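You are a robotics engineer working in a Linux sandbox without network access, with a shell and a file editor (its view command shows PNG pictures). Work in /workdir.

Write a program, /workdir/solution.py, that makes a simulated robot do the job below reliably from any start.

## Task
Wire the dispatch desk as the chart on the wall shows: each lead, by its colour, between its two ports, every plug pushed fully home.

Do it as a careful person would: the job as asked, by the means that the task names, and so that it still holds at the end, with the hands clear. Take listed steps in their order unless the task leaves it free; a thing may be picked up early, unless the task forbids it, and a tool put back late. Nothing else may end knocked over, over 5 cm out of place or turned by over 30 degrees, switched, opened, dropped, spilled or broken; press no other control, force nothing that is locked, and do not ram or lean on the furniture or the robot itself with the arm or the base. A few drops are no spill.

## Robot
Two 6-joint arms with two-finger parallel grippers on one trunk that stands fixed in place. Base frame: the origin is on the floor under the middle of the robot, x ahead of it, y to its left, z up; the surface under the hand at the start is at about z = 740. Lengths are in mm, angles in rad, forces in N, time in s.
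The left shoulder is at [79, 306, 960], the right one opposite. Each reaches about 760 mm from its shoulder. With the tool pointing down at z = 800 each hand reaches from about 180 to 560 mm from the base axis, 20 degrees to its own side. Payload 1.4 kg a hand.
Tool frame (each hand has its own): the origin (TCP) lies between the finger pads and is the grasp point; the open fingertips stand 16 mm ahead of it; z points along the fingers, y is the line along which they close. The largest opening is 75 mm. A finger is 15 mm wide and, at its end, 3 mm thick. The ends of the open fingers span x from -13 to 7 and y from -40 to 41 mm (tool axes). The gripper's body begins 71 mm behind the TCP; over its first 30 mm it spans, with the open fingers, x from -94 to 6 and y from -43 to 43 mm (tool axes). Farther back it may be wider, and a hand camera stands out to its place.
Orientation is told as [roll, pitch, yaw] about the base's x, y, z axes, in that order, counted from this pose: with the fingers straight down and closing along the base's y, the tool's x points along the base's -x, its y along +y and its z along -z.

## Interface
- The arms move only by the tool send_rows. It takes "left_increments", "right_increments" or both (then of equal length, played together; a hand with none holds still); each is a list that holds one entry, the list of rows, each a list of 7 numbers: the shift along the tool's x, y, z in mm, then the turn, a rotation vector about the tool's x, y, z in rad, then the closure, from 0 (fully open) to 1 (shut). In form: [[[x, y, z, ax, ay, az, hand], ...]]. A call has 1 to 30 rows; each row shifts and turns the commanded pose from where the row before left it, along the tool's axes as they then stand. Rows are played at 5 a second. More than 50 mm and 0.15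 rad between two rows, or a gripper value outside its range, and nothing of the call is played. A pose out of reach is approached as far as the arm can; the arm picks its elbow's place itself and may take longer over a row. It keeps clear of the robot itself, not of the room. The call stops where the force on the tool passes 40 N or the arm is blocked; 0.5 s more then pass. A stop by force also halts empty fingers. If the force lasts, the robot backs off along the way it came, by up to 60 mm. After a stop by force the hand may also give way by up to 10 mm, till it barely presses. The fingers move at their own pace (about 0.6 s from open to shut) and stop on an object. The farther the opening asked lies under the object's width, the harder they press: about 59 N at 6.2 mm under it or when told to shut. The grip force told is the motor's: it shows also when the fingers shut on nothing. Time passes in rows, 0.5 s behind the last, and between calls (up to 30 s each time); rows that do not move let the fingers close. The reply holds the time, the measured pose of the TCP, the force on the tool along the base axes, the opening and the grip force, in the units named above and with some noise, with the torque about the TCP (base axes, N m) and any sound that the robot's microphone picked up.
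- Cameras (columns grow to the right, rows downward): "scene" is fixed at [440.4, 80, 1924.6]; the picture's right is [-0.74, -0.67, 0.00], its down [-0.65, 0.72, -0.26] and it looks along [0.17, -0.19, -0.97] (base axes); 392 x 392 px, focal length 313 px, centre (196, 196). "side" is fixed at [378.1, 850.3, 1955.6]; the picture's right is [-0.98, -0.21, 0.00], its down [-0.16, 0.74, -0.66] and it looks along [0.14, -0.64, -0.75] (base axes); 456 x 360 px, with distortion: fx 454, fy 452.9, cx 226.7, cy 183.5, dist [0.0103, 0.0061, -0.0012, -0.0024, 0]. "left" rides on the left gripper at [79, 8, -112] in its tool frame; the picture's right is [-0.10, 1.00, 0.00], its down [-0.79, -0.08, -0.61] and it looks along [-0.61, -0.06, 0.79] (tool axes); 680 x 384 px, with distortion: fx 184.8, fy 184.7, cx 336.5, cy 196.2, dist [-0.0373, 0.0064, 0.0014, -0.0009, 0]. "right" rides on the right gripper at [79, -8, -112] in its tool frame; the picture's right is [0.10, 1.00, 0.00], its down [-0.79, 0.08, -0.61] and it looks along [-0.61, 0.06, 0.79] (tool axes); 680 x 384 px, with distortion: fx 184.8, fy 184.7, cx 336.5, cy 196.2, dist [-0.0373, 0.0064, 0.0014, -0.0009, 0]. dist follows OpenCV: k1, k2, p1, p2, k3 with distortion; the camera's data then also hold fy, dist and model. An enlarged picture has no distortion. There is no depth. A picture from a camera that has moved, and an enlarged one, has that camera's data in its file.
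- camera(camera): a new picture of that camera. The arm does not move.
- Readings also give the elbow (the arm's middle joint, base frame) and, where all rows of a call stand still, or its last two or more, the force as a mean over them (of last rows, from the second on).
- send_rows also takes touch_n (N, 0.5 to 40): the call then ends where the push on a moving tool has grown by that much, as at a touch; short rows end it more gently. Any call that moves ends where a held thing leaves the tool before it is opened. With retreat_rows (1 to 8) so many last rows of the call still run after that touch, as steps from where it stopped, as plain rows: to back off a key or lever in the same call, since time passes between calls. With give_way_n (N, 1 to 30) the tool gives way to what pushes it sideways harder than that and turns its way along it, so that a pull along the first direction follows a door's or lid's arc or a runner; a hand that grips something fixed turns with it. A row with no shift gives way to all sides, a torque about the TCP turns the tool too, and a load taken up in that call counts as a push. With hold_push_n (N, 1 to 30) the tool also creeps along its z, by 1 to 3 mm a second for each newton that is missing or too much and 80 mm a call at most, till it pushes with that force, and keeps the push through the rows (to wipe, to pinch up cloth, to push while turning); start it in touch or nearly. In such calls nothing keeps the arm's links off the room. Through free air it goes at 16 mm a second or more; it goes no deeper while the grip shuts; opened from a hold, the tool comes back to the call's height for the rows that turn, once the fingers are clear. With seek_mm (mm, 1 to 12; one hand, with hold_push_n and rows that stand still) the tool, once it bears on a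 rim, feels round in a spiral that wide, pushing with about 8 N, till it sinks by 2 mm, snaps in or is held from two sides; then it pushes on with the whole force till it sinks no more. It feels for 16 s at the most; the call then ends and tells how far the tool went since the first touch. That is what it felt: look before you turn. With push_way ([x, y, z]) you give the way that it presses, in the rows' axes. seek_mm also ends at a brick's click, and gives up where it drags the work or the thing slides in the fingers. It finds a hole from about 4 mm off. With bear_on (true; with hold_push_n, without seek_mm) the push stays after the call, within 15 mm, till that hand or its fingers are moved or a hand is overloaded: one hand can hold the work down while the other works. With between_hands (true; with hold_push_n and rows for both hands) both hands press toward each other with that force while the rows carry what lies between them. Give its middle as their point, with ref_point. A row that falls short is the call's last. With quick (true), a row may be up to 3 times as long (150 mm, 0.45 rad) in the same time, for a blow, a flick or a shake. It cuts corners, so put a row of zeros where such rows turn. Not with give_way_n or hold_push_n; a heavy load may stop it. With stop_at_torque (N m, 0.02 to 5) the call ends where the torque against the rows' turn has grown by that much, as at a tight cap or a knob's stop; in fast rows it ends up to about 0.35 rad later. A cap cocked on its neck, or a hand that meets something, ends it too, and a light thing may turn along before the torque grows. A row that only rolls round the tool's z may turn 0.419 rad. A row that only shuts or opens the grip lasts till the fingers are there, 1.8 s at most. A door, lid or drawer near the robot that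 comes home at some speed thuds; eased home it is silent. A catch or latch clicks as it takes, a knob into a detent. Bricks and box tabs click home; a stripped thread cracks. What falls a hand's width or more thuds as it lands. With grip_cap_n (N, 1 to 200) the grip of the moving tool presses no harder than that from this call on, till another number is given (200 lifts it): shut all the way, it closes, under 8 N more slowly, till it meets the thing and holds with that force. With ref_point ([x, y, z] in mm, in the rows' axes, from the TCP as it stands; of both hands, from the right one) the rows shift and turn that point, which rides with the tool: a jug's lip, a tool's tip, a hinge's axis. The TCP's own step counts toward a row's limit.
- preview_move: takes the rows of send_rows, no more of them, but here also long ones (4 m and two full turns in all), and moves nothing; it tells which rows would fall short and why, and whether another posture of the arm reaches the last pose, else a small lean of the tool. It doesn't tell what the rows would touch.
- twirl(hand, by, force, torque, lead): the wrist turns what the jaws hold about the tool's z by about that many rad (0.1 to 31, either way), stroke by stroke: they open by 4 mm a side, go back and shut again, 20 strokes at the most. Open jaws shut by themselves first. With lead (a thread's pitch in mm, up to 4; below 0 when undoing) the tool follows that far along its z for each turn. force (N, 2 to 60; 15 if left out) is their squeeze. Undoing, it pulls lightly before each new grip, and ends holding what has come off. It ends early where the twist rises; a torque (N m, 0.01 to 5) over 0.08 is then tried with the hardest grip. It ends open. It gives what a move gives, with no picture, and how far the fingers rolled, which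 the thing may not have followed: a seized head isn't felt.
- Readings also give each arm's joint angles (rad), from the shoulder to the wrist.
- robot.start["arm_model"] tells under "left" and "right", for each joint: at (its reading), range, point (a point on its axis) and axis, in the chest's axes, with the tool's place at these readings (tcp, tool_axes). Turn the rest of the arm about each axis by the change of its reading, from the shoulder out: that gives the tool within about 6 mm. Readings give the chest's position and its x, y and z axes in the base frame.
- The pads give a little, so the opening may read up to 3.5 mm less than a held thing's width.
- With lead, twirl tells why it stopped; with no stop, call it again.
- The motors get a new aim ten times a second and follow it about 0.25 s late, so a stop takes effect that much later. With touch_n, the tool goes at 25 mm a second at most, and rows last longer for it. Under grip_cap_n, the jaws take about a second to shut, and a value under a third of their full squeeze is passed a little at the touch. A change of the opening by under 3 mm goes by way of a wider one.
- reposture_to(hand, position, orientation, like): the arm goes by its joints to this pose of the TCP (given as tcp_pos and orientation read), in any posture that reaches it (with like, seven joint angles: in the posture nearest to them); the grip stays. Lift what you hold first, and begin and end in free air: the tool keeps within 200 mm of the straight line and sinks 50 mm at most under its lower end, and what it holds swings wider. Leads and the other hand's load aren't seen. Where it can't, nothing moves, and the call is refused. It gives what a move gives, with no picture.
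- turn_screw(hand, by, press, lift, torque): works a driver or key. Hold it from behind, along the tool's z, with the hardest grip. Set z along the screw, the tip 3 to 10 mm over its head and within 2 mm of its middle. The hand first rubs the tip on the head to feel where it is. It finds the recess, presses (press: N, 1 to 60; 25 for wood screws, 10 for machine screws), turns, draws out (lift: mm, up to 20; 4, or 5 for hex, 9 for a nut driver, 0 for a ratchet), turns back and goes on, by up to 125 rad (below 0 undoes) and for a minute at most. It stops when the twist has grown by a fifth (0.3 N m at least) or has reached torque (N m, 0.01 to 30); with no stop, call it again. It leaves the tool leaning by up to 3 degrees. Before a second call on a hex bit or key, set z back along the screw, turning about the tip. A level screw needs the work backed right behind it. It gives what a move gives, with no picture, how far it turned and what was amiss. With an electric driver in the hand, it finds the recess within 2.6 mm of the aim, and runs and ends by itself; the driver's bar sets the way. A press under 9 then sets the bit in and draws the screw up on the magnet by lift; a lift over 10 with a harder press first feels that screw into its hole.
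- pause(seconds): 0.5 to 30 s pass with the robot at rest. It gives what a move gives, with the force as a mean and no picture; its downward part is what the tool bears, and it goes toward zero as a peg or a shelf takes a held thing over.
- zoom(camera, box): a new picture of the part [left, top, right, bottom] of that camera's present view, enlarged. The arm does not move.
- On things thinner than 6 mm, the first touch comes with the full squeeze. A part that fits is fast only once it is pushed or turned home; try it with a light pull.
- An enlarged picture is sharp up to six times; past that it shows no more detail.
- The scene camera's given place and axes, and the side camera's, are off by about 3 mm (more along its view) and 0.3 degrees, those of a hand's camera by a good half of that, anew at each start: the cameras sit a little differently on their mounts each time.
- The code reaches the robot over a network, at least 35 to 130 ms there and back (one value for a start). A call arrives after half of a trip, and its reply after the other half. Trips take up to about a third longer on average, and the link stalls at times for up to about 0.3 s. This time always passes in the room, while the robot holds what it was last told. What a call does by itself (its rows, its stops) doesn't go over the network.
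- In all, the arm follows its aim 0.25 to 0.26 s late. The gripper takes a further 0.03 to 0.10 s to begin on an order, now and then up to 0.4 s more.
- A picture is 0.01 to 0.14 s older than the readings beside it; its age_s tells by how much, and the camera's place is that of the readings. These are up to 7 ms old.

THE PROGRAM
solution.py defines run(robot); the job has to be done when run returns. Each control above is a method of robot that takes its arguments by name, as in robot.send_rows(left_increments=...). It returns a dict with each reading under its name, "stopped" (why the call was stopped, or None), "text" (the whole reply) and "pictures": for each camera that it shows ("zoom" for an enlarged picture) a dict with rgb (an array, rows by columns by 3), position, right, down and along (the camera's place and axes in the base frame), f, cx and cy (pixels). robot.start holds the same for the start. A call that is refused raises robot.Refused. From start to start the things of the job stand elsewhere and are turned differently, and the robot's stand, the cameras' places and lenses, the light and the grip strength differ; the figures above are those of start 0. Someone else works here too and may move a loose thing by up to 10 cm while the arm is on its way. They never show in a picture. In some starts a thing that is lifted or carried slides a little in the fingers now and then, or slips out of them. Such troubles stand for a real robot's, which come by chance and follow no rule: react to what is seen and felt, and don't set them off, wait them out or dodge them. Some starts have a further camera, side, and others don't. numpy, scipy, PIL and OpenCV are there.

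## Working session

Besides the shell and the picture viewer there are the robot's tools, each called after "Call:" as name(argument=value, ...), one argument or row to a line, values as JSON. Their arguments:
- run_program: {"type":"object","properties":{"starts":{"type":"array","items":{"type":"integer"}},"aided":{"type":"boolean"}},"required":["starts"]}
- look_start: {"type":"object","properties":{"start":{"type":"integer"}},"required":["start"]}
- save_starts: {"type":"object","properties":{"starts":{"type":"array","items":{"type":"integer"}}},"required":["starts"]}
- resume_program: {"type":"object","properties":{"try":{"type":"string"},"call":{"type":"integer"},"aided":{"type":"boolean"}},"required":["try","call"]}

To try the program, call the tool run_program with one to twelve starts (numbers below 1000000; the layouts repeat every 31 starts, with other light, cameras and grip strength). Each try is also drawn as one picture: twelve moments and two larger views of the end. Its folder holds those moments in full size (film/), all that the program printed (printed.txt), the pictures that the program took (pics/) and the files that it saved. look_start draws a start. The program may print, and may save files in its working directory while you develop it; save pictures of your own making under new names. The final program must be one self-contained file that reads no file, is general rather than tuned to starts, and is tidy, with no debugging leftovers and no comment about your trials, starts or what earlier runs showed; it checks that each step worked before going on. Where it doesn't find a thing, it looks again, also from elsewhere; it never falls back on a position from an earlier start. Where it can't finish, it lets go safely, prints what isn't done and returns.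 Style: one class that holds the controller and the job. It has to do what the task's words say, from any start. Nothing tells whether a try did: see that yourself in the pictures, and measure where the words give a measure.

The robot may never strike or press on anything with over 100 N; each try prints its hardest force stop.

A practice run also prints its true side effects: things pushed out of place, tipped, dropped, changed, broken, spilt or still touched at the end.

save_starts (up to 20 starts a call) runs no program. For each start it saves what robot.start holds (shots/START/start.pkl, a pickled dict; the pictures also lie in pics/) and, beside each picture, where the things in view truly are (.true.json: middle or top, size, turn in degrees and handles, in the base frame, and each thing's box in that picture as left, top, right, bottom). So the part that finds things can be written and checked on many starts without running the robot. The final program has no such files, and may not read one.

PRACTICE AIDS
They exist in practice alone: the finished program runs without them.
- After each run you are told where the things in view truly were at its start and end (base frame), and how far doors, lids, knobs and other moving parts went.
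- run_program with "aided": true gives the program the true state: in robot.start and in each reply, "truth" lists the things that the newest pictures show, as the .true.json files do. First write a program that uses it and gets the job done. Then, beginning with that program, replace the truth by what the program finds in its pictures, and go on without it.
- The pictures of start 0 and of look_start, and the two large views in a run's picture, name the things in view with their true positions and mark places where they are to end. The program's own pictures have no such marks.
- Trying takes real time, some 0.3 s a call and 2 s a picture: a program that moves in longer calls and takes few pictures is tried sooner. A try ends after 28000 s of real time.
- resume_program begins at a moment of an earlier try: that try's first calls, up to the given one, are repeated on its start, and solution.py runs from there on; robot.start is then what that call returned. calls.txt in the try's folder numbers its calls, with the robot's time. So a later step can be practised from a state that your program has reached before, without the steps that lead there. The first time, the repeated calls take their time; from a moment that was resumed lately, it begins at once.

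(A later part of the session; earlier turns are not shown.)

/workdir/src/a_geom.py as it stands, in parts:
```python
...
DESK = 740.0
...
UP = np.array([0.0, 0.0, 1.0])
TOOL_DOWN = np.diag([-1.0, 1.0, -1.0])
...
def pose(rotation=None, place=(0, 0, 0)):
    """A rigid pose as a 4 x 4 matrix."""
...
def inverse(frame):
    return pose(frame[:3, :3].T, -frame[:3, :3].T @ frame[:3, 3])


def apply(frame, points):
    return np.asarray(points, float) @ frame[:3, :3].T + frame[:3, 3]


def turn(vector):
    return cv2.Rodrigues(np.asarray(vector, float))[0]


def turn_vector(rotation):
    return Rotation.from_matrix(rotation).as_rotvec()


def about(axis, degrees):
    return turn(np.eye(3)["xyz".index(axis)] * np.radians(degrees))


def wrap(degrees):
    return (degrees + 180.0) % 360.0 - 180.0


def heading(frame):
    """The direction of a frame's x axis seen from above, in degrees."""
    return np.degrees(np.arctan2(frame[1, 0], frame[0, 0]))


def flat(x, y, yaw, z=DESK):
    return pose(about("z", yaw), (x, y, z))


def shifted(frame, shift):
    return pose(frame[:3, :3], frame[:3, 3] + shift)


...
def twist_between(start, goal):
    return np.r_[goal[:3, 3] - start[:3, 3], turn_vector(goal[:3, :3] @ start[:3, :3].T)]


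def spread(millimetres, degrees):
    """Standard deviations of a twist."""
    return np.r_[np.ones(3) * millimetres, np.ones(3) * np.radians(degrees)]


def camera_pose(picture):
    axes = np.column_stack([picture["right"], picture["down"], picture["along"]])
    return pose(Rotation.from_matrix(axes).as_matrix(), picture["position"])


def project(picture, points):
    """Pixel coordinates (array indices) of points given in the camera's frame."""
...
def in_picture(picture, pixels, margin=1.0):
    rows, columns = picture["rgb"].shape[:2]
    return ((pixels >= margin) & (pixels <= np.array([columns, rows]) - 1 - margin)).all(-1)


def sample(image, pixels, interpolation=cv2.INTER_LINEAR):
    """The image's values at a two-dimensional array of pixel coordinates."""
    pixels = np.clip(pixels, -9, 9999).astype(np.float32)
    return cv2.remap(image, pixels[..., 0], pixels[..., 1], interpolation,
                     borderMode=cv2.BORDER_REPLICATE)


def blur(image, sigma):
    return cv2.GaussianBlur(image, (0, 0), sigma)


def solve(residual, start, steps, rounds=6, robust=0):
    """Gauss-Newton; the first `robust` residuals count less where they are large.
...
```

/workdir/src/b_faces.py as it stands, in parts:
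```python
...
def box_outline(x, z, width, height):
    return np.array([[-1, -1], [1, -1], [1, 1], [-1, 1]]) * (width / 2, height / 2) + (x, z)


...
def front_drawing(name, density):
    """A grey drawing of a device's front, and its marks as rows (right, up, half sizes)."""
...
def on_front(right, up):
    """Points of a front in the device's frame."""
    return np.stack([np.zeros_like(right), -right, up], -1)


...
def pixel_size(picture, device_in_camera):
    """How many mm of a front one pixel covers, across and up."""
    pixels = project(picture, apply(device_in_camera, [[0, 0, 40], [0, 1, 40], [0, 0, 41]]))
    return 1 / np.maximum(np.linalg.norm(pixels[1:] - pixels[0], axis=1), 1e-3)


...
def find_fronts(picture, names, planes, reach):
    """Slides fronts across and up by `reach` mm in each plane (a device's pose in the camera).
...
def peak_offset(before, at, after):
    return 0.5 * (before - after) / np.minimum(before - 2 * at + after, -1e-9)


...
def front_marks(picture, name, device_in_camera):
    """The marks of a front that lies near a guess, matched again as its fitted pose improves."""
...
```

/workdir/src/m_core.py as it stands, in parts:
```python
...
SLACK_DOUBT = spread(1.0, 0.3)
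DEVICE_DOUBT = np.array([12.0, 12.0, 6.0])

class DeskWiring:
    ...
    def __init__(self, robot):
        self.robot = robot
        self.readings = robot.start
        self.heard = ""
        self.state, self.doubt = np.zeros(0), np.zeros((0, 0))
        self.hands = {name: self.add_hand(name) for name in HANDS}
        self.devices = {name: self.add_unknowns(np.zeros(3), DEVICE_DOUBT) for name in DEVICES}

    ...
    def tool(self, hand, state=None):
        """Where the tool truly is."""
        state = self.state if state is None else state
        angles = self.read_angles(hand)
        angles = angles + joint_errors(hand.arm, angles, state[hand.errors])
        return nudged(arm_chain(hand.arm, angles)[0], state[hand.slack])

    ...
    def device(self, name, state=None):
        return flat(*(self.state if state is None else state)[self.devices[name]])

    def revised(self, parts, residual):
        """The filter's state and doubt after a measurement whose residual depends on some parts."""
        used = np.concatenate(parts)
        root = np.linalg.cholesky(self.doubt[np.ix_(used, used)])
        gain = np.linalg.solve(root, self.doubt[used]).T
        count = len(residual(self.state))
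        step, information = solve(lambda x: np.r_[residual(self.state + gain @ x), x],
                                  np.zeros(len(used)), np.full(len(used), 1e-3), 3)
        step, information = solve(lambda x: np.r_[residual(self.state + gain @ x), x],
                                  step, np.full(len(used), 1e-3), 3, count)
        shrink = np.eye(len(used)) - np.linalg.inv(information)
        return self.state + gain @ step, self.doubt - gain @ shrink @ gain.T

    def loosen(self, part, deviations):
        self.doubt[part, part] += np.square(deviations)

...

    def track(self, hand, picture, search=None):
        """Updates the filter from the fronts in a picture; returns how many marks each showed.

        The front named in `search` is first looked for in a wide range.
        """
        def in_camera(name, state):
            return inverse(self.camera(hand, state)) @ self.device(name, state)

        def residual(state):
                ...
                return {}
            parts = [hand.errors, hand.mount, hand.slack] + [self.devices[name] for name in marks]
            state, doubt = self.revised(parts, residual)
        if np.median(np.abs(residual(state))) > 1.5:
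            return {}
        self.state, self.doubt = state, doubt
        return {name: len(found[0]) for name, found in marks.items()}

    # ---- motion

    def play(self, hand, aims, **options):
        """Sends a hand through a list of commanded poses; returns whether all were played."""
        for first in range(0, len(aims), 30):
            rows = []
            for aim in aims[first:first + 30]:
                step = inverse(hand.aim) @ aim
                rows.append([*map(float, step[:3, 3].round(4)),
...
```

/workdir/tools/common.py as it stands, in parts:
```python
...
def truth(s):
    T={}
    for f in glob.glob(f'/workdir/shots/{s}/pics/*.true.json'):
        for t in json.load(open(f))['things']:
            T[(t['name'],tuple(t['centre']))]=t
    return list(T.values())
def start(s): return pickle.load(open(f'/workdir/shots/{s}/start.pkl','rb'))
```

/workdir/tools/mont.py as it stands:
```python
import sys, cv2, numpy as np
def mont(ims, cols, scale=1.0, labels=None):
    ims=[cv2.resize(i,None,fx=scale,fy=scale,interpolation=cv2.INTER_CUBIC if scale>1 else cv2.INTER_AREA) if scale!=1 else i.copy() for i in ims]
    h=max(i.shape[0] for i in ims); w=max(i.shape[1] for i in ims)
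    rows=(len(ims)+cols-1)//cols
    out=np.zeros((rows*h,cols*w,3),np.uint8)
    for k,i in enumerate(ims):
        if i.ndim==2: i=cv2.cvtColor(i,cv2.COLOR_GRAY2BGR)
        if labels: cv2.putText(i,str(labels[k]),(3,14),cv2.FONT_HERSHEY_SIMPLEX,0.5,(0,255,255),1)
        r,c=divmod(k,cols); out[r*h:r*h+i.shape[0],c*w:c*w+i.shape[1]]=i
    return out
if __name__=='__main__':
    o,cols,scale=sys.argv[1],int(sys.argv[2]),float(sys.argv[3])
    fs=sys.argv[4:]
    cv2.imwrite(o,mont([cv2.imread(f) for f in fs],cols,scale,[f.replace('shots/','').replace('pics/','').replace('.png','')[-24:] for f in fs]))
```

```bash
cd /workdir && cat > src/d_plugs.py <<'EOF'


# -------------------------------------------------------------------------------------- the plugs
# A plug's frame lies in the middle of its shoulder, with x pointing out through its metal tip.

PLUGS = {"usb_a": Record(width=17.0, height=10.0, tip=(9.0, 12.0, 4.5)),
         "usb_c": Record(width=14.0, height=10.0, tip=(6.5, 8.3, 2.6)),
         "net": Record(width=14.0, height=12.0, tip=(13.0, 11.7, 8.0)),
         "barrel": Record(width=12.0, height=12.0, tip=(9.5, 5.5, 5.5))}
BODY, TAIL = 28.0, 38.0  # from the shoulder to the end of the body, and to the start of the cable
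DESK_COLOUR = np.array([0.93, 0.855, 0.735], np.float32)  # with a white plug as 1


def ramp(values, zero, one):
    return np.clip((values - zero) / (one - zero), 0, 1)


def desk_colour(rgb):
    """The colour of the bare desk in a picture that shows much of it."""
    pixels = rgb[::3, ::3].reshape(-1, 3).astype(np.float32) + 1
    tints = np.log(pixels[:, ::2] / pixels[:, 1:2])
    likely = pixels[:, 1] > 0.6 * np.percentile(pixels[:, 1], 85)
    middle = np.log(DESK_COLOUR[::2] / DESK_COLOUR[1]) - (0.0, 0.05)
    for radius in (0.25, 0.12, 0.08, 0.06):
        near = likely & (np.linalg.norm(tints - middle, axis=1) < radius)
        if near.sum() < 50:
            return None
        middle = np.median(tints[near], axis=0)
    return np.median(pixels[near], axis=0)


def likeness(balanced, colour):
    """How much each pixel looks like a lead of this colour, from 0 to 1."""
    red, green, blue = np.moveaxis(balanced, -1, 0)
    if colour == "red":
        return ramp((red - np.maximum(green, blue)) / (red + 0.08), 0.3, 0.5)
    if colour == "green":
        return ramp((green - np.maximum(red, blue)) / (green + 0.08), 0.08, 0.28)
    if colour == "yellow":
        return (ramp((green - blue) / (green + 0.08), 0.33, 0.53)
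                * ramp(red / (green + 0.01), 0.8, 1.0) * ramp(green / (red + 0.01), 0.5, 0.65))
    if colour == "white":
        return (ramp(np.abs(red - blue + 0.01) / (red + 0.05), 0.16, 0.08) * ramp(green, 0.35, 0.55)
                * ramp(np.abs(2 * green - red - blue) / (green + 0.05), 0.3, 0.2))
    return ramp(balanced.max(-1), 0.52, 0.32)


@lru_cache(maxsize=None)
def plug_parts(kind):
    """Points whose convex hulls are a plug's body, its strain relief, its tip and its cable's start."""
    def section(x, width, height, round_):
        angles = np.linspace(0, 2 * np.pi, 40, endpoint=False)
        outline = (np.column_stack([np.cos(angles), np.sin(angles)]) * (width / 2, height / 2)
                   if round_ else box_outline(0, 0, width, height))
        return np.column_stack([np.full(len(outline), x), outline])

    plug, round_, edge = PLUGS[kind], kind == "barrel", 1.2
    body = []
    for angle in np.radians([0, 30, 60, 90]):
        along, inset = edge * (1 - np.cos(angle)), 2 * edge * (1 - np.sin(angle))
        body += [section(x, plug.width - inset, plug.height - inset, round_)
                 for x in (-along, along - BODY)]
    if not round_:
        ball = np.array([turn(UP * yaw) @ (np.cos(pitch), 0, np.sin(pitch))
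                         for yaw in np.radians(range(0, 360, 30))
                         for pitch in np.radians(range(-90, 91, 30))])
        corners = np.vstack([section(x, plug.width - 2 * edge, plug.height - 2 * edge, False)
                             for x in (-edge, edge - BODY)])
        body = [corner + edge * ball for corner in corners]
    return (np.vstack(body),
            np.vstack([section(-BODY, 7.6, 7.6, True), section(-TAIL, 5.6, 5.6, True)]),
            np.vstack([section(x, *plug.tip[1:], round_) for x in (0, plug.tip[0] - 1)]),
            np.vstack([section(-TAIL, 4.5, 4.5, True), section(-TAIL - 14, 8, 8, True)]))


def plug_outline(picture, kind, plug_in_camera, spacing=1.0):
    """Points of a plug on its outline as seen, with their outward normals in the picture."""
    parts = plug_parts(kind)
    flats = [project(picture, apply(plug_in_camera, part)).astype(np.float32) for part in parts]
    hulls = [cv2.convexHull(pixels, returnPoints=False)[:, 0] for pixels in flats]
    scale = picture["f"] / max(plug_in_camera[2, 3], 30.0)
    places, normals = [], []
    for index in (0, 1):
        ring = np.r_[hulls[index], hulls[index][0]]
        sides = np.diff(flats[index][ring], axis=0)
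        lengths = np.linalg.norm(sides, axis=1) + 1e-6
        run = np.r_[0, np.cumsum(lengths)]
        at = np.arange(0, run[-1], max(spacing * scale, run[-1] / 200))
        side = np.searchsorted(run, at, "right") - 1
        points = np.column_stack([np.interp(at, run, values) for values in parts[index][ring].T])
        free = [all(cv2.pointPolygonTest(flats[other][hulls[other]], tuple(pixel), True) < -0.2 * scale
                    for other in range(4) if other != index)
                for pixel in project(picture, apply(plug_in_camera, points))]
        places.append(points[free])
        normals.append((sides[side, ::-1] * (1, -1) / lengths[side, None])[free])
    return np.vstack(places), np.vstack(normals), scale


def outline_scores(picture, like, kind, plug_in_camera, shifts):
    """For each shift (in the camera's axes), how much more the colour shows within than around."""
    places, normals, scale = plug_outline(picture, kind, plug_in_camera, 2.0)
    pixels = project(picture, apply(plug_in_camera, places) + shifts[:, None])
    step = normals * max(1.5 * scale, 1.6)
    return (sample(like, pixels - step) - sample(like, pixels + step)).mean(1)


def search_plug(picture, like, kind, guesses, shifts):
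    """The best of some poses of a plug (in the camera), each tried with all the shifts."""
    scores = np.array([outline_scores(picture, like, kind, guess, shifts) for guess in guesses])
    guess, shift = np.unravel_index(scores.argmax(), scores.shape)
    return scores.max(), shifted(guesses[guess], shifts[shift])


def outline_edges(picture, balanced, like, kind, plug_in_camera, reach, held):
    """Finds the edges near a plug's outline: places, normals, the edges' pixels and their doubt."""
    places, normals, scale = plug_outline(picture, kind, plug_in_camera)
    pixels = project(picture, apply(plug_in_camera, places))
    step = max(0.5, 0.08 * scale)
    gap, span = int(round(max(1.5, 0.45 * scale) / step)), int(max(2.0, reach * scale) / step)
    across = np.arange(-span - gap, span + gap + 1) * step
    lines = [pixels[:, None] + across[:, None] * normals[:, None]
             + part * scale * (normals[:, ::-1] * (1, -1))[:, None] for part in (-0.3, 0, 0.3)]
    shades = np.mean([sample(balanced, line) for line in lines], axis=0)
    likes = np.mean([sample(like, line) for line in lines], axis=0)
    slope = np.linalg.norm(ndimage.gaussian_filter1d(shades, 1.3, axis=1, order=1), axis=2)[:, gap:-gap]
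    border = likes[:, :-2 * gap] * (1.15 - likes[:, 2 * gap:])
    rows, best = np.arange(len(places)), (slope * border)[:, 1:-1].argmax(1) + 1
    for _ in range(2):
        best = np.clip(best + np.argmax([slope[rows, best + k] for k in (-1, 0, 1)], axis=0) - 1,
                       1, 2 * span - 1)
    offset = best - span + np.clip(peak_offset(*[slope[rows, best + k] for k in (-1, 0, 1)]), -1, 1)
    contrast = np.linalg.norm(shades[rows, best] - shades[rows, best + 2 * gap], axis=1)
    wanted = in_picture(picture, pixels, 3)
    if held:
        wanted &= (places[:, 0] < 2.5 - BODY) | (np.abs(places[:, 1]) < PLUGS[kind].width / 2 - 1.5)
    good = wanted & (border[rows, best] > 0.14) & (contrast > 0.05)
    return Record(places=places[good], normals=normals[good], share=good.sum() / max(wanted.sum(), 1),
                  pixels=(pixels + normals * (offset * step)[:, None])[good],
                  doubt=(np.hypot(0.3, 0.08 * scale) * (1 + 0.05 / contrast) / np.sqrt(border[rows, best] + 1e-3))[good])


def fit_plug(picture, balanced, like, kind, camera, start, prior, deviations, held=False):
    """Fits a plug's pose to its edges; `deviations` bound it around `prior`, in the plug's axes.

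    Returns the pose and the share of its outline that lies on edges.
    """
    def placed(twist):
        return prior @ middle @ pose(turn(twist[3:]), twist[:3]) @ inverse(middle)

    def misfit(twist):
        seen = project(picture, apply(inverse(camera) @ placed(twist), edges.places))
        return ((seen - edges.pixels) * edges.normals).sum(1) / edges.doubt

    middle = pose(None, (-BODY / 2, 0, 0))
    twist = twist_between(np.eye(4), inverse(prior @ middle) @ start @ middle)
    for reach in (2.0, 1.2, 0.7):
        edges = outline_edges(picture, balanced, like, kind, inverse(camera) @ placed(twist), reach, held)
        if len(edges.places) < 12:
            return start, 0.0
        twist = solve(lambda x: np.r_[misfit(x), x / deviations], twist, spread(0.01, 0.01), 5,
                      len(edges.places))[0]
    return placed(twist), edges.share * np.mean(np.abs(misfit(twist)) < 2.5)
EOF
python - <<'EOF'
s=open('/workdir/src/m_core.py').read()
a=s.index('    def track(self'); b=s.index('    # ---- motion')
s=s[:a]+'''    def absorb(self, hand, picture, name, marks):
        """Updates the filter from a front's marks, unless it cannot explain them."""
        def residual(state):
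            seen = apply(inverse(self.camera(hand, state)) @ self.device(name, state), marks.places)
            return ((project(picture, seen) - marks.pixels) / marks.doubt[:, None]).ravel()

        state, doubt, surprise = self.revised([hand.errors, hand.mount, hand.slack,
                                               self.devices[name]], residual)
        if surprise > 45 or np.median(np.abs(residual(state))) > 1.6:
            return False
        self.state, self.doubt = state, doubt
        return True

    def discover(self, hand, picture, names):
        """Looks for the fronts of these devices anywhere in a picture; returns those found."""
        camera = self.camera(hand)
        planes = [inverse(camera) @ flat(camera[0, 3] + distance, camera[1, 3], yaw)
                  for distance in np.geomspace(150, 440, 21) for yaw in range(-25, 26, 5)]
        found = []
        for name, (score, guess) in find_fronts(picture, names, planes, (260, 50)).items():
            marks = front_marks(picture, name, guess)
            if score > 0.42 and marks.distinct >= 4:
                seen, part = self.camera(hand) @ marks.pose, self.devices[name]
                before = self.state.copy(), self.doubt.copy()
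                self.state[part] = *seen[:2, 3], heading(seen)
                self.doubt[part] = self.doubt[:, part] = 0
                self.loosen(part, DEVICE_DOUBT)
                if self.absorb(hand, picture, name, marks):
                    found.append(name)
                else:
                    self.state, self.doubt = before
        self.known.update(found)
        return found

    def track(self, hand, picture):
        """Updates the filter from the known fronts in a picture; returns those that it showed."""
        shown = []
        for name in sorted(self.known, key=lambda name: np.linalg.norm(
                self.device(name)[:3, 3] - self.tool(hand)[:3, 3])):
            guess = inverse(self.camera(hand)) @ self.device(name)
            places = apply(guess, on_front(*front_drawing(name, 1)[1][:, :2].T))
            if (inverse(guess)[0, 3] > -30 or pixel_size(picture, guess).max() > 2.0
                    or (in_picture(picture, project(picture, places)) & (places[:, 2] > 40)).sum() < 3):
                continue
            marks = front_marks(picture, name, guess)
            if marks.distinct < 4:
                guess = find_fronts(picture, [name], [guess], (25, 25))[name][1]
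                marks = max(marks, front_marks(picture, name, guess), key=lambda found: found.distinct)
            if marks.distinct >= 3 and self.absorb(hand, picture, name, marks):
                shown.append(name)
        return shown

'''+s[b:]
s=s.replace('''        return self.state + gain @ step, self.doubt - gain @ shrink @ gain.T''','''        return self.state + gain @ step, self.doubt - gain @ shrink @ gain.T, step @ step''')
s=s.replace('''        self.devices = {name''','''        self.known = set()
        self.devices = {name''').replace('DEVICE_DOUBT = np.array([12.0, 12.0, 6.0])','DEVICE_DOUBT = np.array([60.0, 60.0, 15.0])')
open('/workdir/src/m_core.py','w').write(s)
EOF
cat > tools/lib.py <<'EOF'
from common import *
import time,os
for f in sorted(glob.glob('/workdir/src/*.py')): pass
exec(''.join(open(f).read() for f in sorted(glob.glob('/workdir/src/*.py'))))
def draw_plug(im,p,kind,G,col=(255,0,255),k=1):
    pl,n,sc=plug_outline(p,kind,G)
    for u in project(p,apply(G,pl)): cv2.circle(im,tuple(np.int32(np.round(((u+.5)*k-.5)*16))),12,col,-1,cv2.LINE_AA,4)
    u=project(p,apply(G,[PLUGS[kind].tip[0],0,0])); cv2.drawMarker(im,tuple(np.int32((u+.5)*k)),col,cv2.MARKER_CROSS,8)
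EOF
cat > tools/t15.py <<'EOF'
from lib import *
log=pickle.load(open('runs/007_start0/log.pkl','rb'))
K={'green':'usb_a','black':'barrel','red':'barrel'}; P0={'green':(460,-406,-83),'black':(385,-379,-93),'red':(317,-337,-97)}
ims=[]; desk=desk_colour(log[0][2]['rgb']); print(desk)
for c,stage,p,T,C in log:
    if stage=='hover' or (c=='red' and stage!='down'):
        bal=blur(p['rgb'].astype(np.float32),0.7)*(DESK_COLOUR/desk); L=likeness(bal,c); kind=K[c]; t=time.time()
        if stage=='hover':
            P=flat(*P0[c],746)@pose(None,(14,0,0))
            g=np.arange(-24,25,1.5); sh=np.array([[x,y,0] for x in g for y in g])@C[:3,:3]
            sc,G=search_plug(p,blur(L,3),kind,[inverse(C)@P@pose(about('z',a)) for a in range(-15,16,5)],sh)
            F,q=fit_plug(p,bal,L,kind,C,C@G,C@G,spread([5,5,8],[3,3,8]))
            print(c,stage,sc,q,F[:3,3],np.degrees(Rotation.from_matrix(F[:3,:3]).as_euler('xyz')),time.time()-t)
        else:
            P=T@inverse(pose(about('y',-38)@TOOL_DOWN,(-20,0,11)))
            sh=np.array([[x,y,z] for x in range(-16,17,4) for y in np.arange(-4,4.1,.8) for z in np.arange(-10,10.1,.8)])@(inverse(C)@P)[:3,:3].T
            sc,G=search_plug(p,blur(L,2),kind,[inverse(C)@P@pose(about('y',a)) for a in range(-15,16,5)],sh)
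            F,q=fit_plug(p,bal,L,kind,C,C@G,C@G,spread([8,3,8],[1,8,1.5]),True)
            H=pose(about('y',-38)@TOOL_DOWN)@inverse(T)@F
            print(c,stage,sc,q,H[:3,3],np.degrees(turn_vector(H[:3,:3])),time.time()-t)
        im=p['rgb'].copy(); draw_plug(im,p,kind,inverse(C)@F); ims.append(im[:380][::-1,::-1])
ims.append(ims[0]*0)
cv2.imwrite('view/h.png',np.vstack([np.hstack(ims[i:i+2]) for i in range(0,8,2)])[...,::-1])
EOF
python tools/t15.py
```

```text
[230. 204. 171.]
green hover 0.55918795 0.9761904761904762 [ 438.754 -422.136  727.868] [ -8.463  -1.037 -80.786] 0.06171536445617676
black hover 0.81023324 0.5277777777777778 [ 366.662 -380.464  746.434] [ -1.731   2.895 -91.218] 0.04828977584838867
red hover 0.92325765 0.9736842105263158 [ 300.066 -357.855  742.251] [  0.279  -6.277 -93.067] 0.04552960395812988
red shut 0.91172206 0.9583333333333334 [ 25.584  -0.156 -10.735] [ 0.312 -7.42  -1.652] 0.06284809112548828
red up 0.91179407 1.0 [ 26.878  -0.016 -11.104] [ 0.086 -7.962 -1.6  ] 0.06161308288574219
red front 0.801953 0.8888888888888888 [ 29.148   3.395 -25.953] [ 0.766 21.498  4.771] 0.059905290603637695
red front2 0.7184716 0.9615384615384616 [ 24.555  -0.073 -10.385] [ 0.299 -7.614 -1.556] 0.07213497161865234
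```

View /workdir/view/h.png

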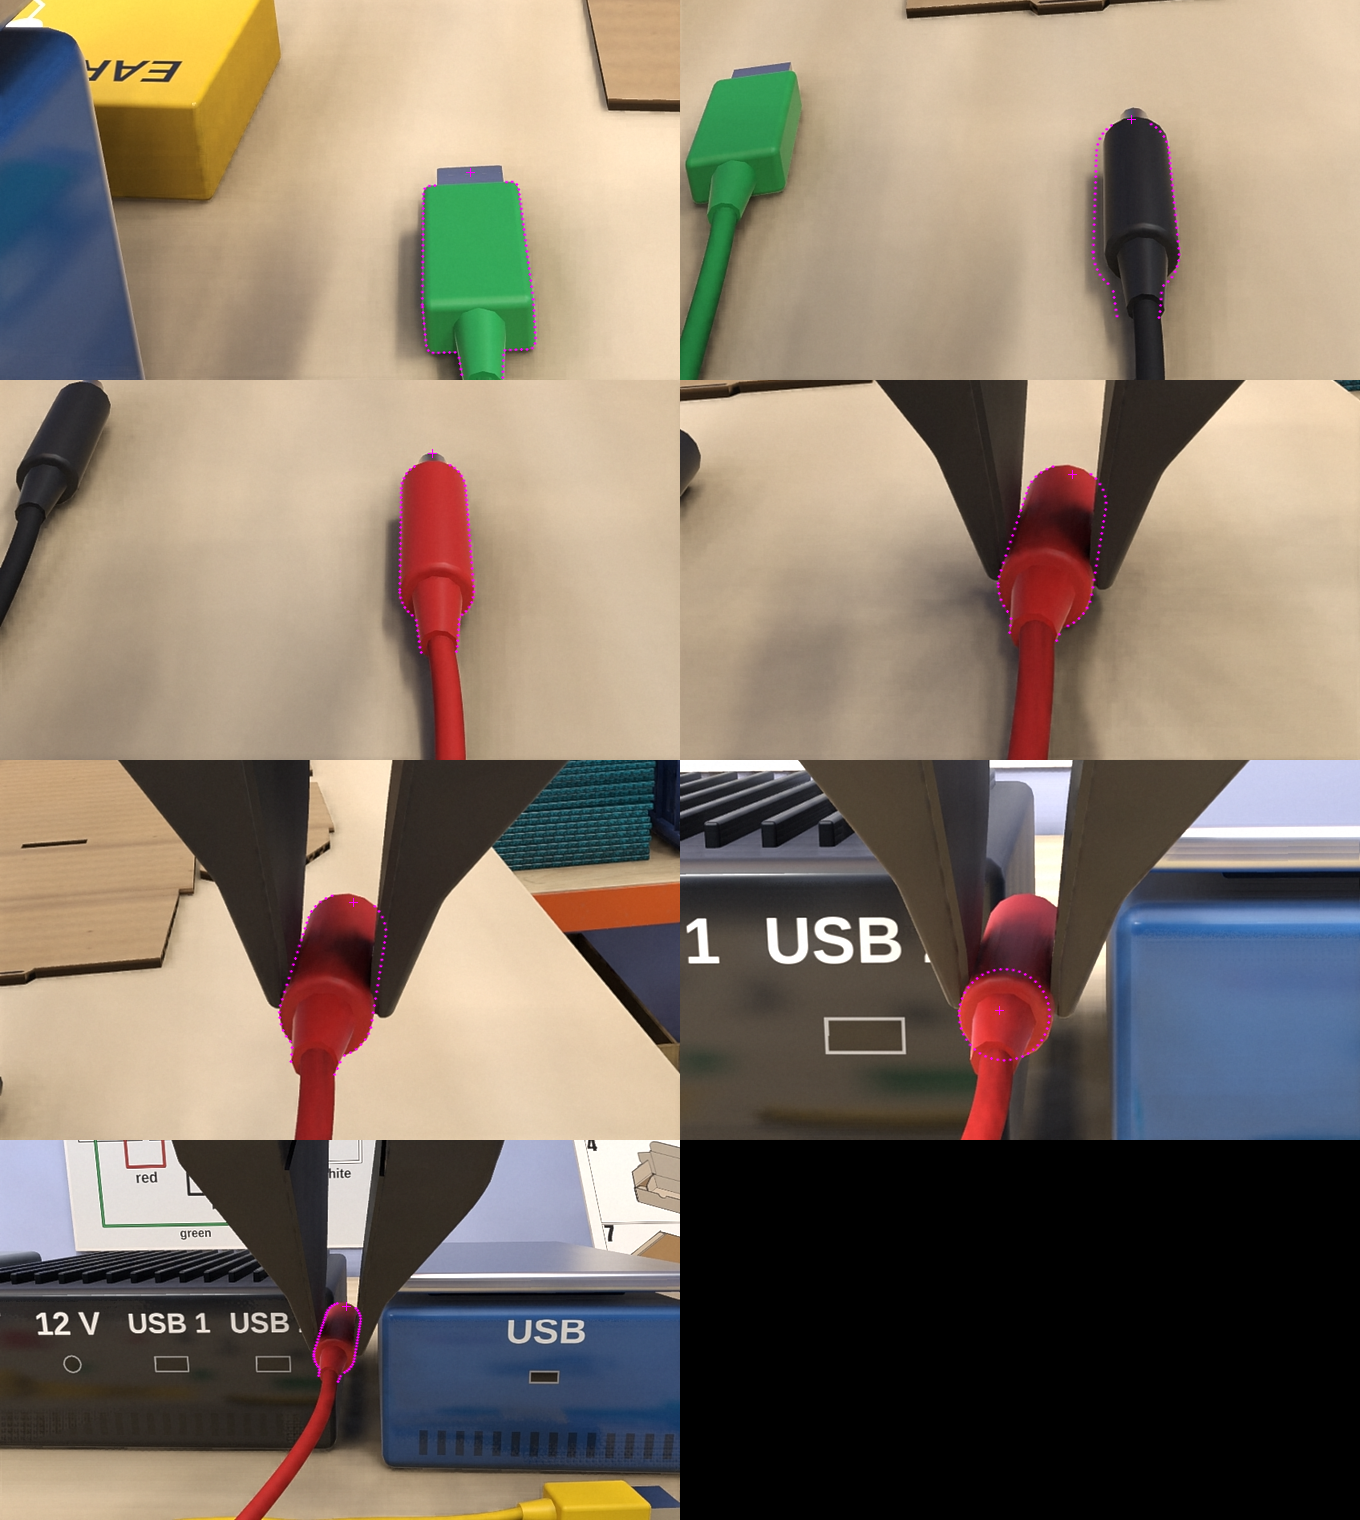

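```bash
cd /workdir && python - <<'EOF'
s=open('src/d_plugs.py').read()
s=s.replace("return ramp(balanced.max(-1), 0.52, 0.32)","return ramp(balanced.max(-1), 0.5, 0.26)")
a=s.index('def outline_scores(')
s=s[:a]+'''def prepared(picture, camera, colour, desk):
    """What the plug finders need of a picture, for one colour."""
    balanced = blur(picture["rgb"].astype(np.float32), 0.6) * (DESK_COLOUR / desk)
    return Record(picture=picture, camera=camera, like=likeness(balanced, colour),
                  shades=np.sqrt(balanced + 0.02) * 1.5)


def grid(*ranges):
    """All shifts within (reach, step) along x, y and z."""
    axes = [np.arange(-int(reach / step), int(reach / step) + 1) * step for reach, step in ranges]
    return np.stack(np.meshgrid(*axes), -1).reshape(-1, 3)


def search_plug(view, kind, guesses, shifts, count=1):
    """Tries each guess of a plug's pose with all shifts; returns the best as (score, pose).

    The score tells how much more the colour shows within the outline than around it.
    """
    results = []
    for guess in guesses:
        local = inverse(view.camera) @ guess
        places, normals, scale = plug_outline(view.picture, kind, local, 2.0)
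        pixels = project(view.picture, apply(local, places) + (shifts @ view.camera[:3, :3])[:, None])
        scores = np.mean([sample(view.like, pixels - step * normals)
                          - sample(view.like, pixels + step * normals)
                          for step in (max(0.7 * scale, 1.2), max(1.8 * scale, 2.0))], axis=(0, 2))
        results.append((scores.max(), shifted(guess, shifts[scores.argmax()])))
    return sorted(results, key=lambda result: -result[0])[:count]


def outline_edges(view, kind, plug, reach, held):
    """Finds the edges within `reach` mm of a plug's outline, but not where fingers hide it."""
    local = inverse(view.camera) @ plug
    places, normals, scale = plug_outline(view.picture, kind, local)
    pixels = project(view.picture, apply(local, places))
    step = max(0.5, 0.08 * scale)
    gap, span = int(round(max(1.5, 0.45 * scale) / step)), int(max(2.0, reach * scale) / step)
    across = np.arange(-span - gap, span + gap + 1) * step
    lines = [pixels[:, None] + across[:, None] * normals[:, None]
             + part * scale * (normals[:, ::-1] * (1, -1))[:, None] for part in (-0.3, 0, 0.3)]
    shades = np.mean([sample(view.shades, line) for line in lines], axis=0)
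    likes = np.mean([sample(view.like, line) for line in lines], axis=0)
    slope = np.linalg.norm(ndimage.gaussian_filter1d(shades, 1.3, axis=1, order=1), axis=2)[:, gap:-gap]
    border = likes[:, :-2 * gap] * (1.25 - likes[:, 2 * gap:])
    rows, best = np.arange(len(places)), (slope * border)[:, 1:-1].argmax(1) + 1
    for _ in range(2):
        best = np.clip(best + np.argmax([slope[rows, best + k] for k in (-1, 0, 1)], axis=0) - 1,
                       1, 2 * span - 1)
    offset = best - span + np.clip(peak_offset(*[slope[rows, best + k] for k in (-1, 0, 1)]), -1, 1)
    contrast = np.linalg.norm(shades[rows, best] - shades[rows, best + 2 * gap], axis=1) + 1e-6
    doubt = np.hypot(0.3, 0.08 * scale) * (1 + 0.05 / contrast) / np.sqrt(border[rows, best] + 1e-3)
    wanted = in_picture(view.picture, pixels, 3)
    if held:
        rays = inverse(local)[:3, 3] - places
        beside = places[:, 1] - rays[:, 1] * (places[:, 0] + BODY) / rays[:, 0]
        wanted &= ((places[:, 0] < 2.5 - BODY)
                   | (np.maximum(np.abs(places[:, 1]), np.abs(beside)) < PLUGS[kind].width / 2 - 1.5))
    good = wanted & (border[rows, best] > 0.14) & (contrast > 0.05)
    return Record(places=places[good], normals=normals[good], doubt=doubt[good], wanted=places[wanted],
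                  pixels=(pixels + normals * (offset * step)[:, None])[good])


def fit_plug(view, kind, start, prior, deviations, held=False):
    """Fits a plug's pose to its edges; `deviations` bound it around `prior`, in the plug's axes.

    The fit's quality is the share of the outline that lies on edges, the front end counting more.
    """
    def placed(twist):
        return prior @ middle @ pose(turn(twist[3:]), twist[:3]) @ inverse(middle)

    def misfit(twist):
        seen = project(view.picture, apply(inverse(view.camera) @ placed(twist), edges.places))
        return ((seen - edges.pixels) * edges.normals).sum(1) / edges.doubt

    middle = pose(None, (-BODY / 2, 0, 0))
    twist = twist_between(np.eye(4), inverse(prior @ middle) @ start @ middle)
    for reach in (2.0, 1.2, 0.7):
        edges = outline_edges(view, kind, placed(twist), reach, held)
        if len(edges.places) < 12:
            return Record(kind=kind, pose=start, quality=0.0)
        twist = solve(lambda x: np.r_[misfit(x), x / deviations], twist, spread(0.01, 0.01), 5,
                      len(edges.places))[0]
    agreed = edges.places[np.abs(misfit(twist)) < 2.5]
    front = (agreed[:, 0] > -2).sum() / max((edges.wanted[:, 0] > -2).sum(), 3)
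    return Record(kind=kind, pose=placed(twist),
                  quality=0.75 * len(agreed) / len(edges.wanted) + 0.25 * front
                  - 0.004 * np.sum((twist / deviations) ** 2))


def lying(kind, x, y, yaw):
    """The pose of a plug that lies on the desk with the middle of its body at x, y."""
    return flat(x, y, yaw, DESK + PLUGS[kind].height / 2) @ pose(None, (BODY / 2, 0, 0))


def middle_of(plug):
    return apply(plug, (-BODY / 2, 0, 0))


def desk_points(low, high):
    """A millimetre grid at the height of a lying plug's middle, indexed by x and y."""
    x, y = np.meshgrid(np.arange(low[0], high[0]), np.arange(low[1], high[1]), indexing="ij")
    return np.stack([x, y, np.full(x.shape, DESK + 5.5)], -1)


def find_lying(view, kinds, low, high):
    """All plugs of a view's colour that lie on the desk between two corners, the likeliest first."""
    points = desk_points(low, high)
    local = apply(inverse(view.camera), points)
    pixels = project(view.picture, local)
    thick = blur(sample(view.like, pixels) * (in_picture(view.picture, pixels) & (local[..., 2] > 40)), 3.5)
    blobs = thick - blur(thick, 12)
    peaks = np.argwhere((blobs == ndimage.maximum_filter(blobs, 15)) & (blobs > 0.22) & (thick > 0.5))
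    found = []
    for x, y, _ in [points[tuple(peak)] for peak in sorted(peaks, key=lambda at: -blobs[tuple(at)])[:8]]:
        guesses = [lying(kinds[0], x, y, yaw) for yaw in range(0, 360, 12)]
        fits = []
        for score, guess in search_plug(view, kinds[0], guesses, grid((10, 1.25), (10, 1.25), (0, 1)), 2):
            for kind in kinds if score > 0.35 else ():
                fit = fit_plug(view, kind, guess, guess, spread([6, 6, 2.5], [2, 3, 10]))
                fit.score = search_plug(view, kind, [fit.pose], np.zeros((1, 3)))[0][0]
                fits.append(fit)
        found += sorted(fits, key=lambda fit: -fit.score - fit.quality)[:1]
    return sorted(found, key=lambda fit: -fit.score - fit.quality)
'''
open('src/d_plugs.py','w').write(s)
EOF
cat > tools/t16.py <<'EOF'
from lib import *
KINDS={'green':('usb_a','usb_c'),'white':('usb_a','usb_c'),'red':('barrel',),'black':('barrel',),'yellow':('net',)}
for s in range(1,7):
    st,out=pickle.load(open(f'runs/008_start{s}/log.pkl','rb')); T=[t for t in truth(s) if t['name'].endswith('plug')]
    t0=time.time()
    for c,kinds in KINDS.items():
        res=[]
        for k,_,p,t in out[:3]:
            v=prepared(p,camera_pose(p),c,desk_colour(p['rgb']))
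            res+=find_lying(v,kinds,(190,-520),(540,430))
        line=[]
        for f in sorted(res,key=lambda f:-f.score-f.quality)[:6]:
            m=apply(f.pose,((PLUGS[f.kind].tip[0]-38)/2,0,0)); t=min((t for t in T if t['name'].startswith(c)),key=lambda t:np.linalg.norm(m-t['centre']))
            d=np.linalg.norm(m-t['centre']); ok=d<20
            line.append(f"{f.score:.2f}/{f.quality:.2f} "+(f"d{d:.0f} a{wrap(heading(f.pose)-90-t['yaw']):.0f}{'' if PLUGS[f.kind].width==t['size'][0] else ' KIND'}" if ok else f"FALSE{m[:2].round()}"))
        print(s,c,' | '.join(line))
    print(time.time()-t0)
EOF
python tools/t16.py
```

```text
1 green 0.96/0.99 d1 a1 | 0.97/0.98 d4 a1 | 0.97/0.98 d4 a1 | 0.51/0.00 d14 a-150 KIND
1 white 0.95/0.85 d4 a-1 | 0.95/0.84 d4 a-1 | 0.96/0.78 d4 a-0 | 0.94/0.80 d5 a-2 | 0.96/0.73 d4 a-0 | 0.92/0.77 d5 a-2
1 red 0.98/0.97 d4 a0 | 0.98/0.96 d4 a0 | 0.99/0.96 d4 a0 | 0.97/0.96 d4 a0 | 0.93/0.89 d3 a1 | 0.22/0.74 FALSE[ 242. -498.]
1 black 0.97/0.93 d3 a1 | 0.96/0.94 d3 a1 | 0.96/0.92 d4 a1 | 0.95/0.92 d4 a1 | 0.95/0.91 d4 a1 | 0.96/0.91 d4 a1
1 yellow 0.85/0.93 d3 a1 | 0.85/0.93 d3 a1 | 0.83/0.89 d3 a0 | 0.83/0.89 d3 a0 | 0.85/0.78 d2 a1 | 0.86/0.76 d2 a1
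6.5490782260894775
2 green 0.97/0.98 d14 a-0 | 0.97/0.98 d14 a-0 | 0.93/1.00 d9 a0 | 0.95/0.96 d9 a-0
2 white 0.87/0.84 d11 a-1 KIND | 0.84/0.79 d11 a-2 KIND | 0.86/0.67 d12 a-1 KIND | 0.88/0.64 d15 a-4 | 0.88/0.64 d15 a175 | 0.89/0.61 d15 a-4
2 red 0.99/0.99 d14 a-1 | 0.98/0.99 d11 a-1 | 0.94/1.00 d11 a-0 | 0.94/1.00 d11 a-0
2 black 0.96/0.94 d11 a-1 | 0.96/0.94 d11 a-1 | 0.97/0.93 d13 a-1 | 0.97/0.90 d11 a-1 | 0.97/0.90 d11 a-1 | 0.48/0.82 FALSE[476. 139.]
2 yellow 0.88/0.77 d11 a-0 | 0.77/0.85 d13 a-2 | 0.73/0.87 d13 a-2 | 0.76/0.84 d13 a-2 | 0.73/0.86 d13 a-2 | 0.74/0.66 d12 a-0
8.006858348846436
3 green 0.96/0.90 d5 a0 | 0.96/0.89 d5 a0 | 0.96/0.89 d5 a1 | 0.96/0.89 d5 a1 | 0.96/0.86 d5 a-0 | 0.96/0.84 d5 a1
3 white 0.95/0.87 d7 a-2 | 0.95/0.75 d7 a-2 | 0.75/0.76 d6 a-0 KIND | 0.54/0.91 FALSE[513. 168.] | 0.74/0.70 d6 a0 KIND | 0.65/0.73 FALSE[516. 142.]
3 red 0.98/0.98 d8 a0 | 0.97/0.99 d8 a0 | 0.97/0.97 d9 a-1
3 black 0.95/0.91 d7 a-0 | 0.94/0.89 d6 a1 | 0.94/0.89 d6 a1 | 0.40/0.81 FALSE[ 240. -201.] | 0.39/0.79 FALSE[530. -72.] | 0.34/0.71 FALSE[ 520. -254.]
3 yellow 0.89/0.76 d6 a0 | 0.89/0.76 d6 a0 | 0.70/0.79 d7 a-0 | 0.28/0.54 FALSE[ 378. -102.]
7.8413684368133545
4 green 0.98/1.00 d9 a-0 | 0.97/0.99 d8 a-1 | 0.97/0.99 d8 a-1 | 0.38/0.51 FALSE[359. 172.]
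4 white 0.95/0.84 d11 a1 | 0.95/0.84 d11 a1 | 0.97/0.82 d8 a0 | 0.93/0.84 d9 a-0 KIND | 0.94/0.84 d9 a-0 KIND | 0.96/0.81 d8 a1
4 red 0.99/1.00 d8 a-0 | 0.99/1.00 d8 a-0 | 0.99/0.95 d9 a-1
4 black 0.98/0.98 d9 a-0 | 0.96/0.97 d10 a-0 | 0.73/1.00 d9 a0 | 0.40/0.79 FALSE[542. -70.] | 0.34/0.83 FALSE[ 533. -282.] | 0.34/0.74 FALSE[253.  61.]
4 yellow 0.91/0.79 d8 a-0 | 0.87/0.81 d10 a-2 | 0.83/0.77 d10 a-2 | 0.45/0.63 FALSE[ 524. -473.] | 0.52/0.54 FALSE[ 533. -438.] | 0.47/0.43 FALSE[384. -92.]
6.2601892948150635
5 green 0.98/0.99 d6 a0 | 0.98/0.99 d6 a0 | 0.95/0.99 d6 a-0 | 0.95/0.99 d6 a-0 | 0.96/0.97 d6 a-0 | 0.96/0.97 d6 a-0
5 white 0.98/0.67 d6 a0 | 0.98/0.63 d6 a-1 | 0.79/0.71 d7 a-0 KIND | 0.78/0.70 d6 a0 KIND | 0.53/0.93 d9 a0 KIND | 0.77/0.63 d5 a1
5 red 0.99/1.00 d6 a-0 | 0.99/1.00 d5 a-0 | 0.79/1.00 d6 a-1
5 black 0.99/0.97 d6 a-0 | 0.99/0.97 d6 a-1 | 0.99/0.97 d6 a-1 | 0.99/0.97 d6 a-0 | 0.97/0.96 d6 a-1 | 0.41/0.86 FALSE[529.  13.]
5 yellow 0.83/0.84 d5 a1 | 0.83/0.84 d5 a1 | 0.80/0.81 d6 a-1 | 0.38/0.54 FALSE[ 543. -395.] | 0.46/0.39 FALSE[ 542. -421.] | 0.32/0.43 FALSE[ 503. -427.]
9.517753839492798
6 green 0.97/0.99 d3 a-0 | 0.97/0.99 d3 a-0 | 0.95/1.00 d2 a-0 | 0.95/0.97 d2 a-0
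6 white 0.84/0.88 d2 a1 KIND | 0.84/0.88 d1 a1 KIND | 0.86/0.64 d1 a-1 | 0.86/0.64 d1 a-2 | 0.37/0.92 FALSE[446. 208.] | 0.43/0.83 FALSE[449. 199.]
6 red 0.96/0.97 d3 a0 | 0.95/0.96 d3 a0 | 0.95/0.89 d3 a-1 | 0.81/0.99 d2 a-180
6 black 0.89/0.93 d3 a-0 | 0.89/0.93 d3 a-0 | 0.89/0.87 d2 a-0 | 0.86/0.87 d1 a-0 | 0.86/0.87 d1 a-0 | 0.89/0.83 d2 a-0
6 yellow 0.75/0.86 d3 a1 | 0.67/0.66 d2 a-0 | 0.41/0.68 FALSE[ 540. -435.] | 0.36/0.68 FALSE[ 478. -429.] | 0.35/0.60 FALSE[ 540. -459.] | 0.41/0.52 FALSE[ 469. -462.]
8.936893701553345
```

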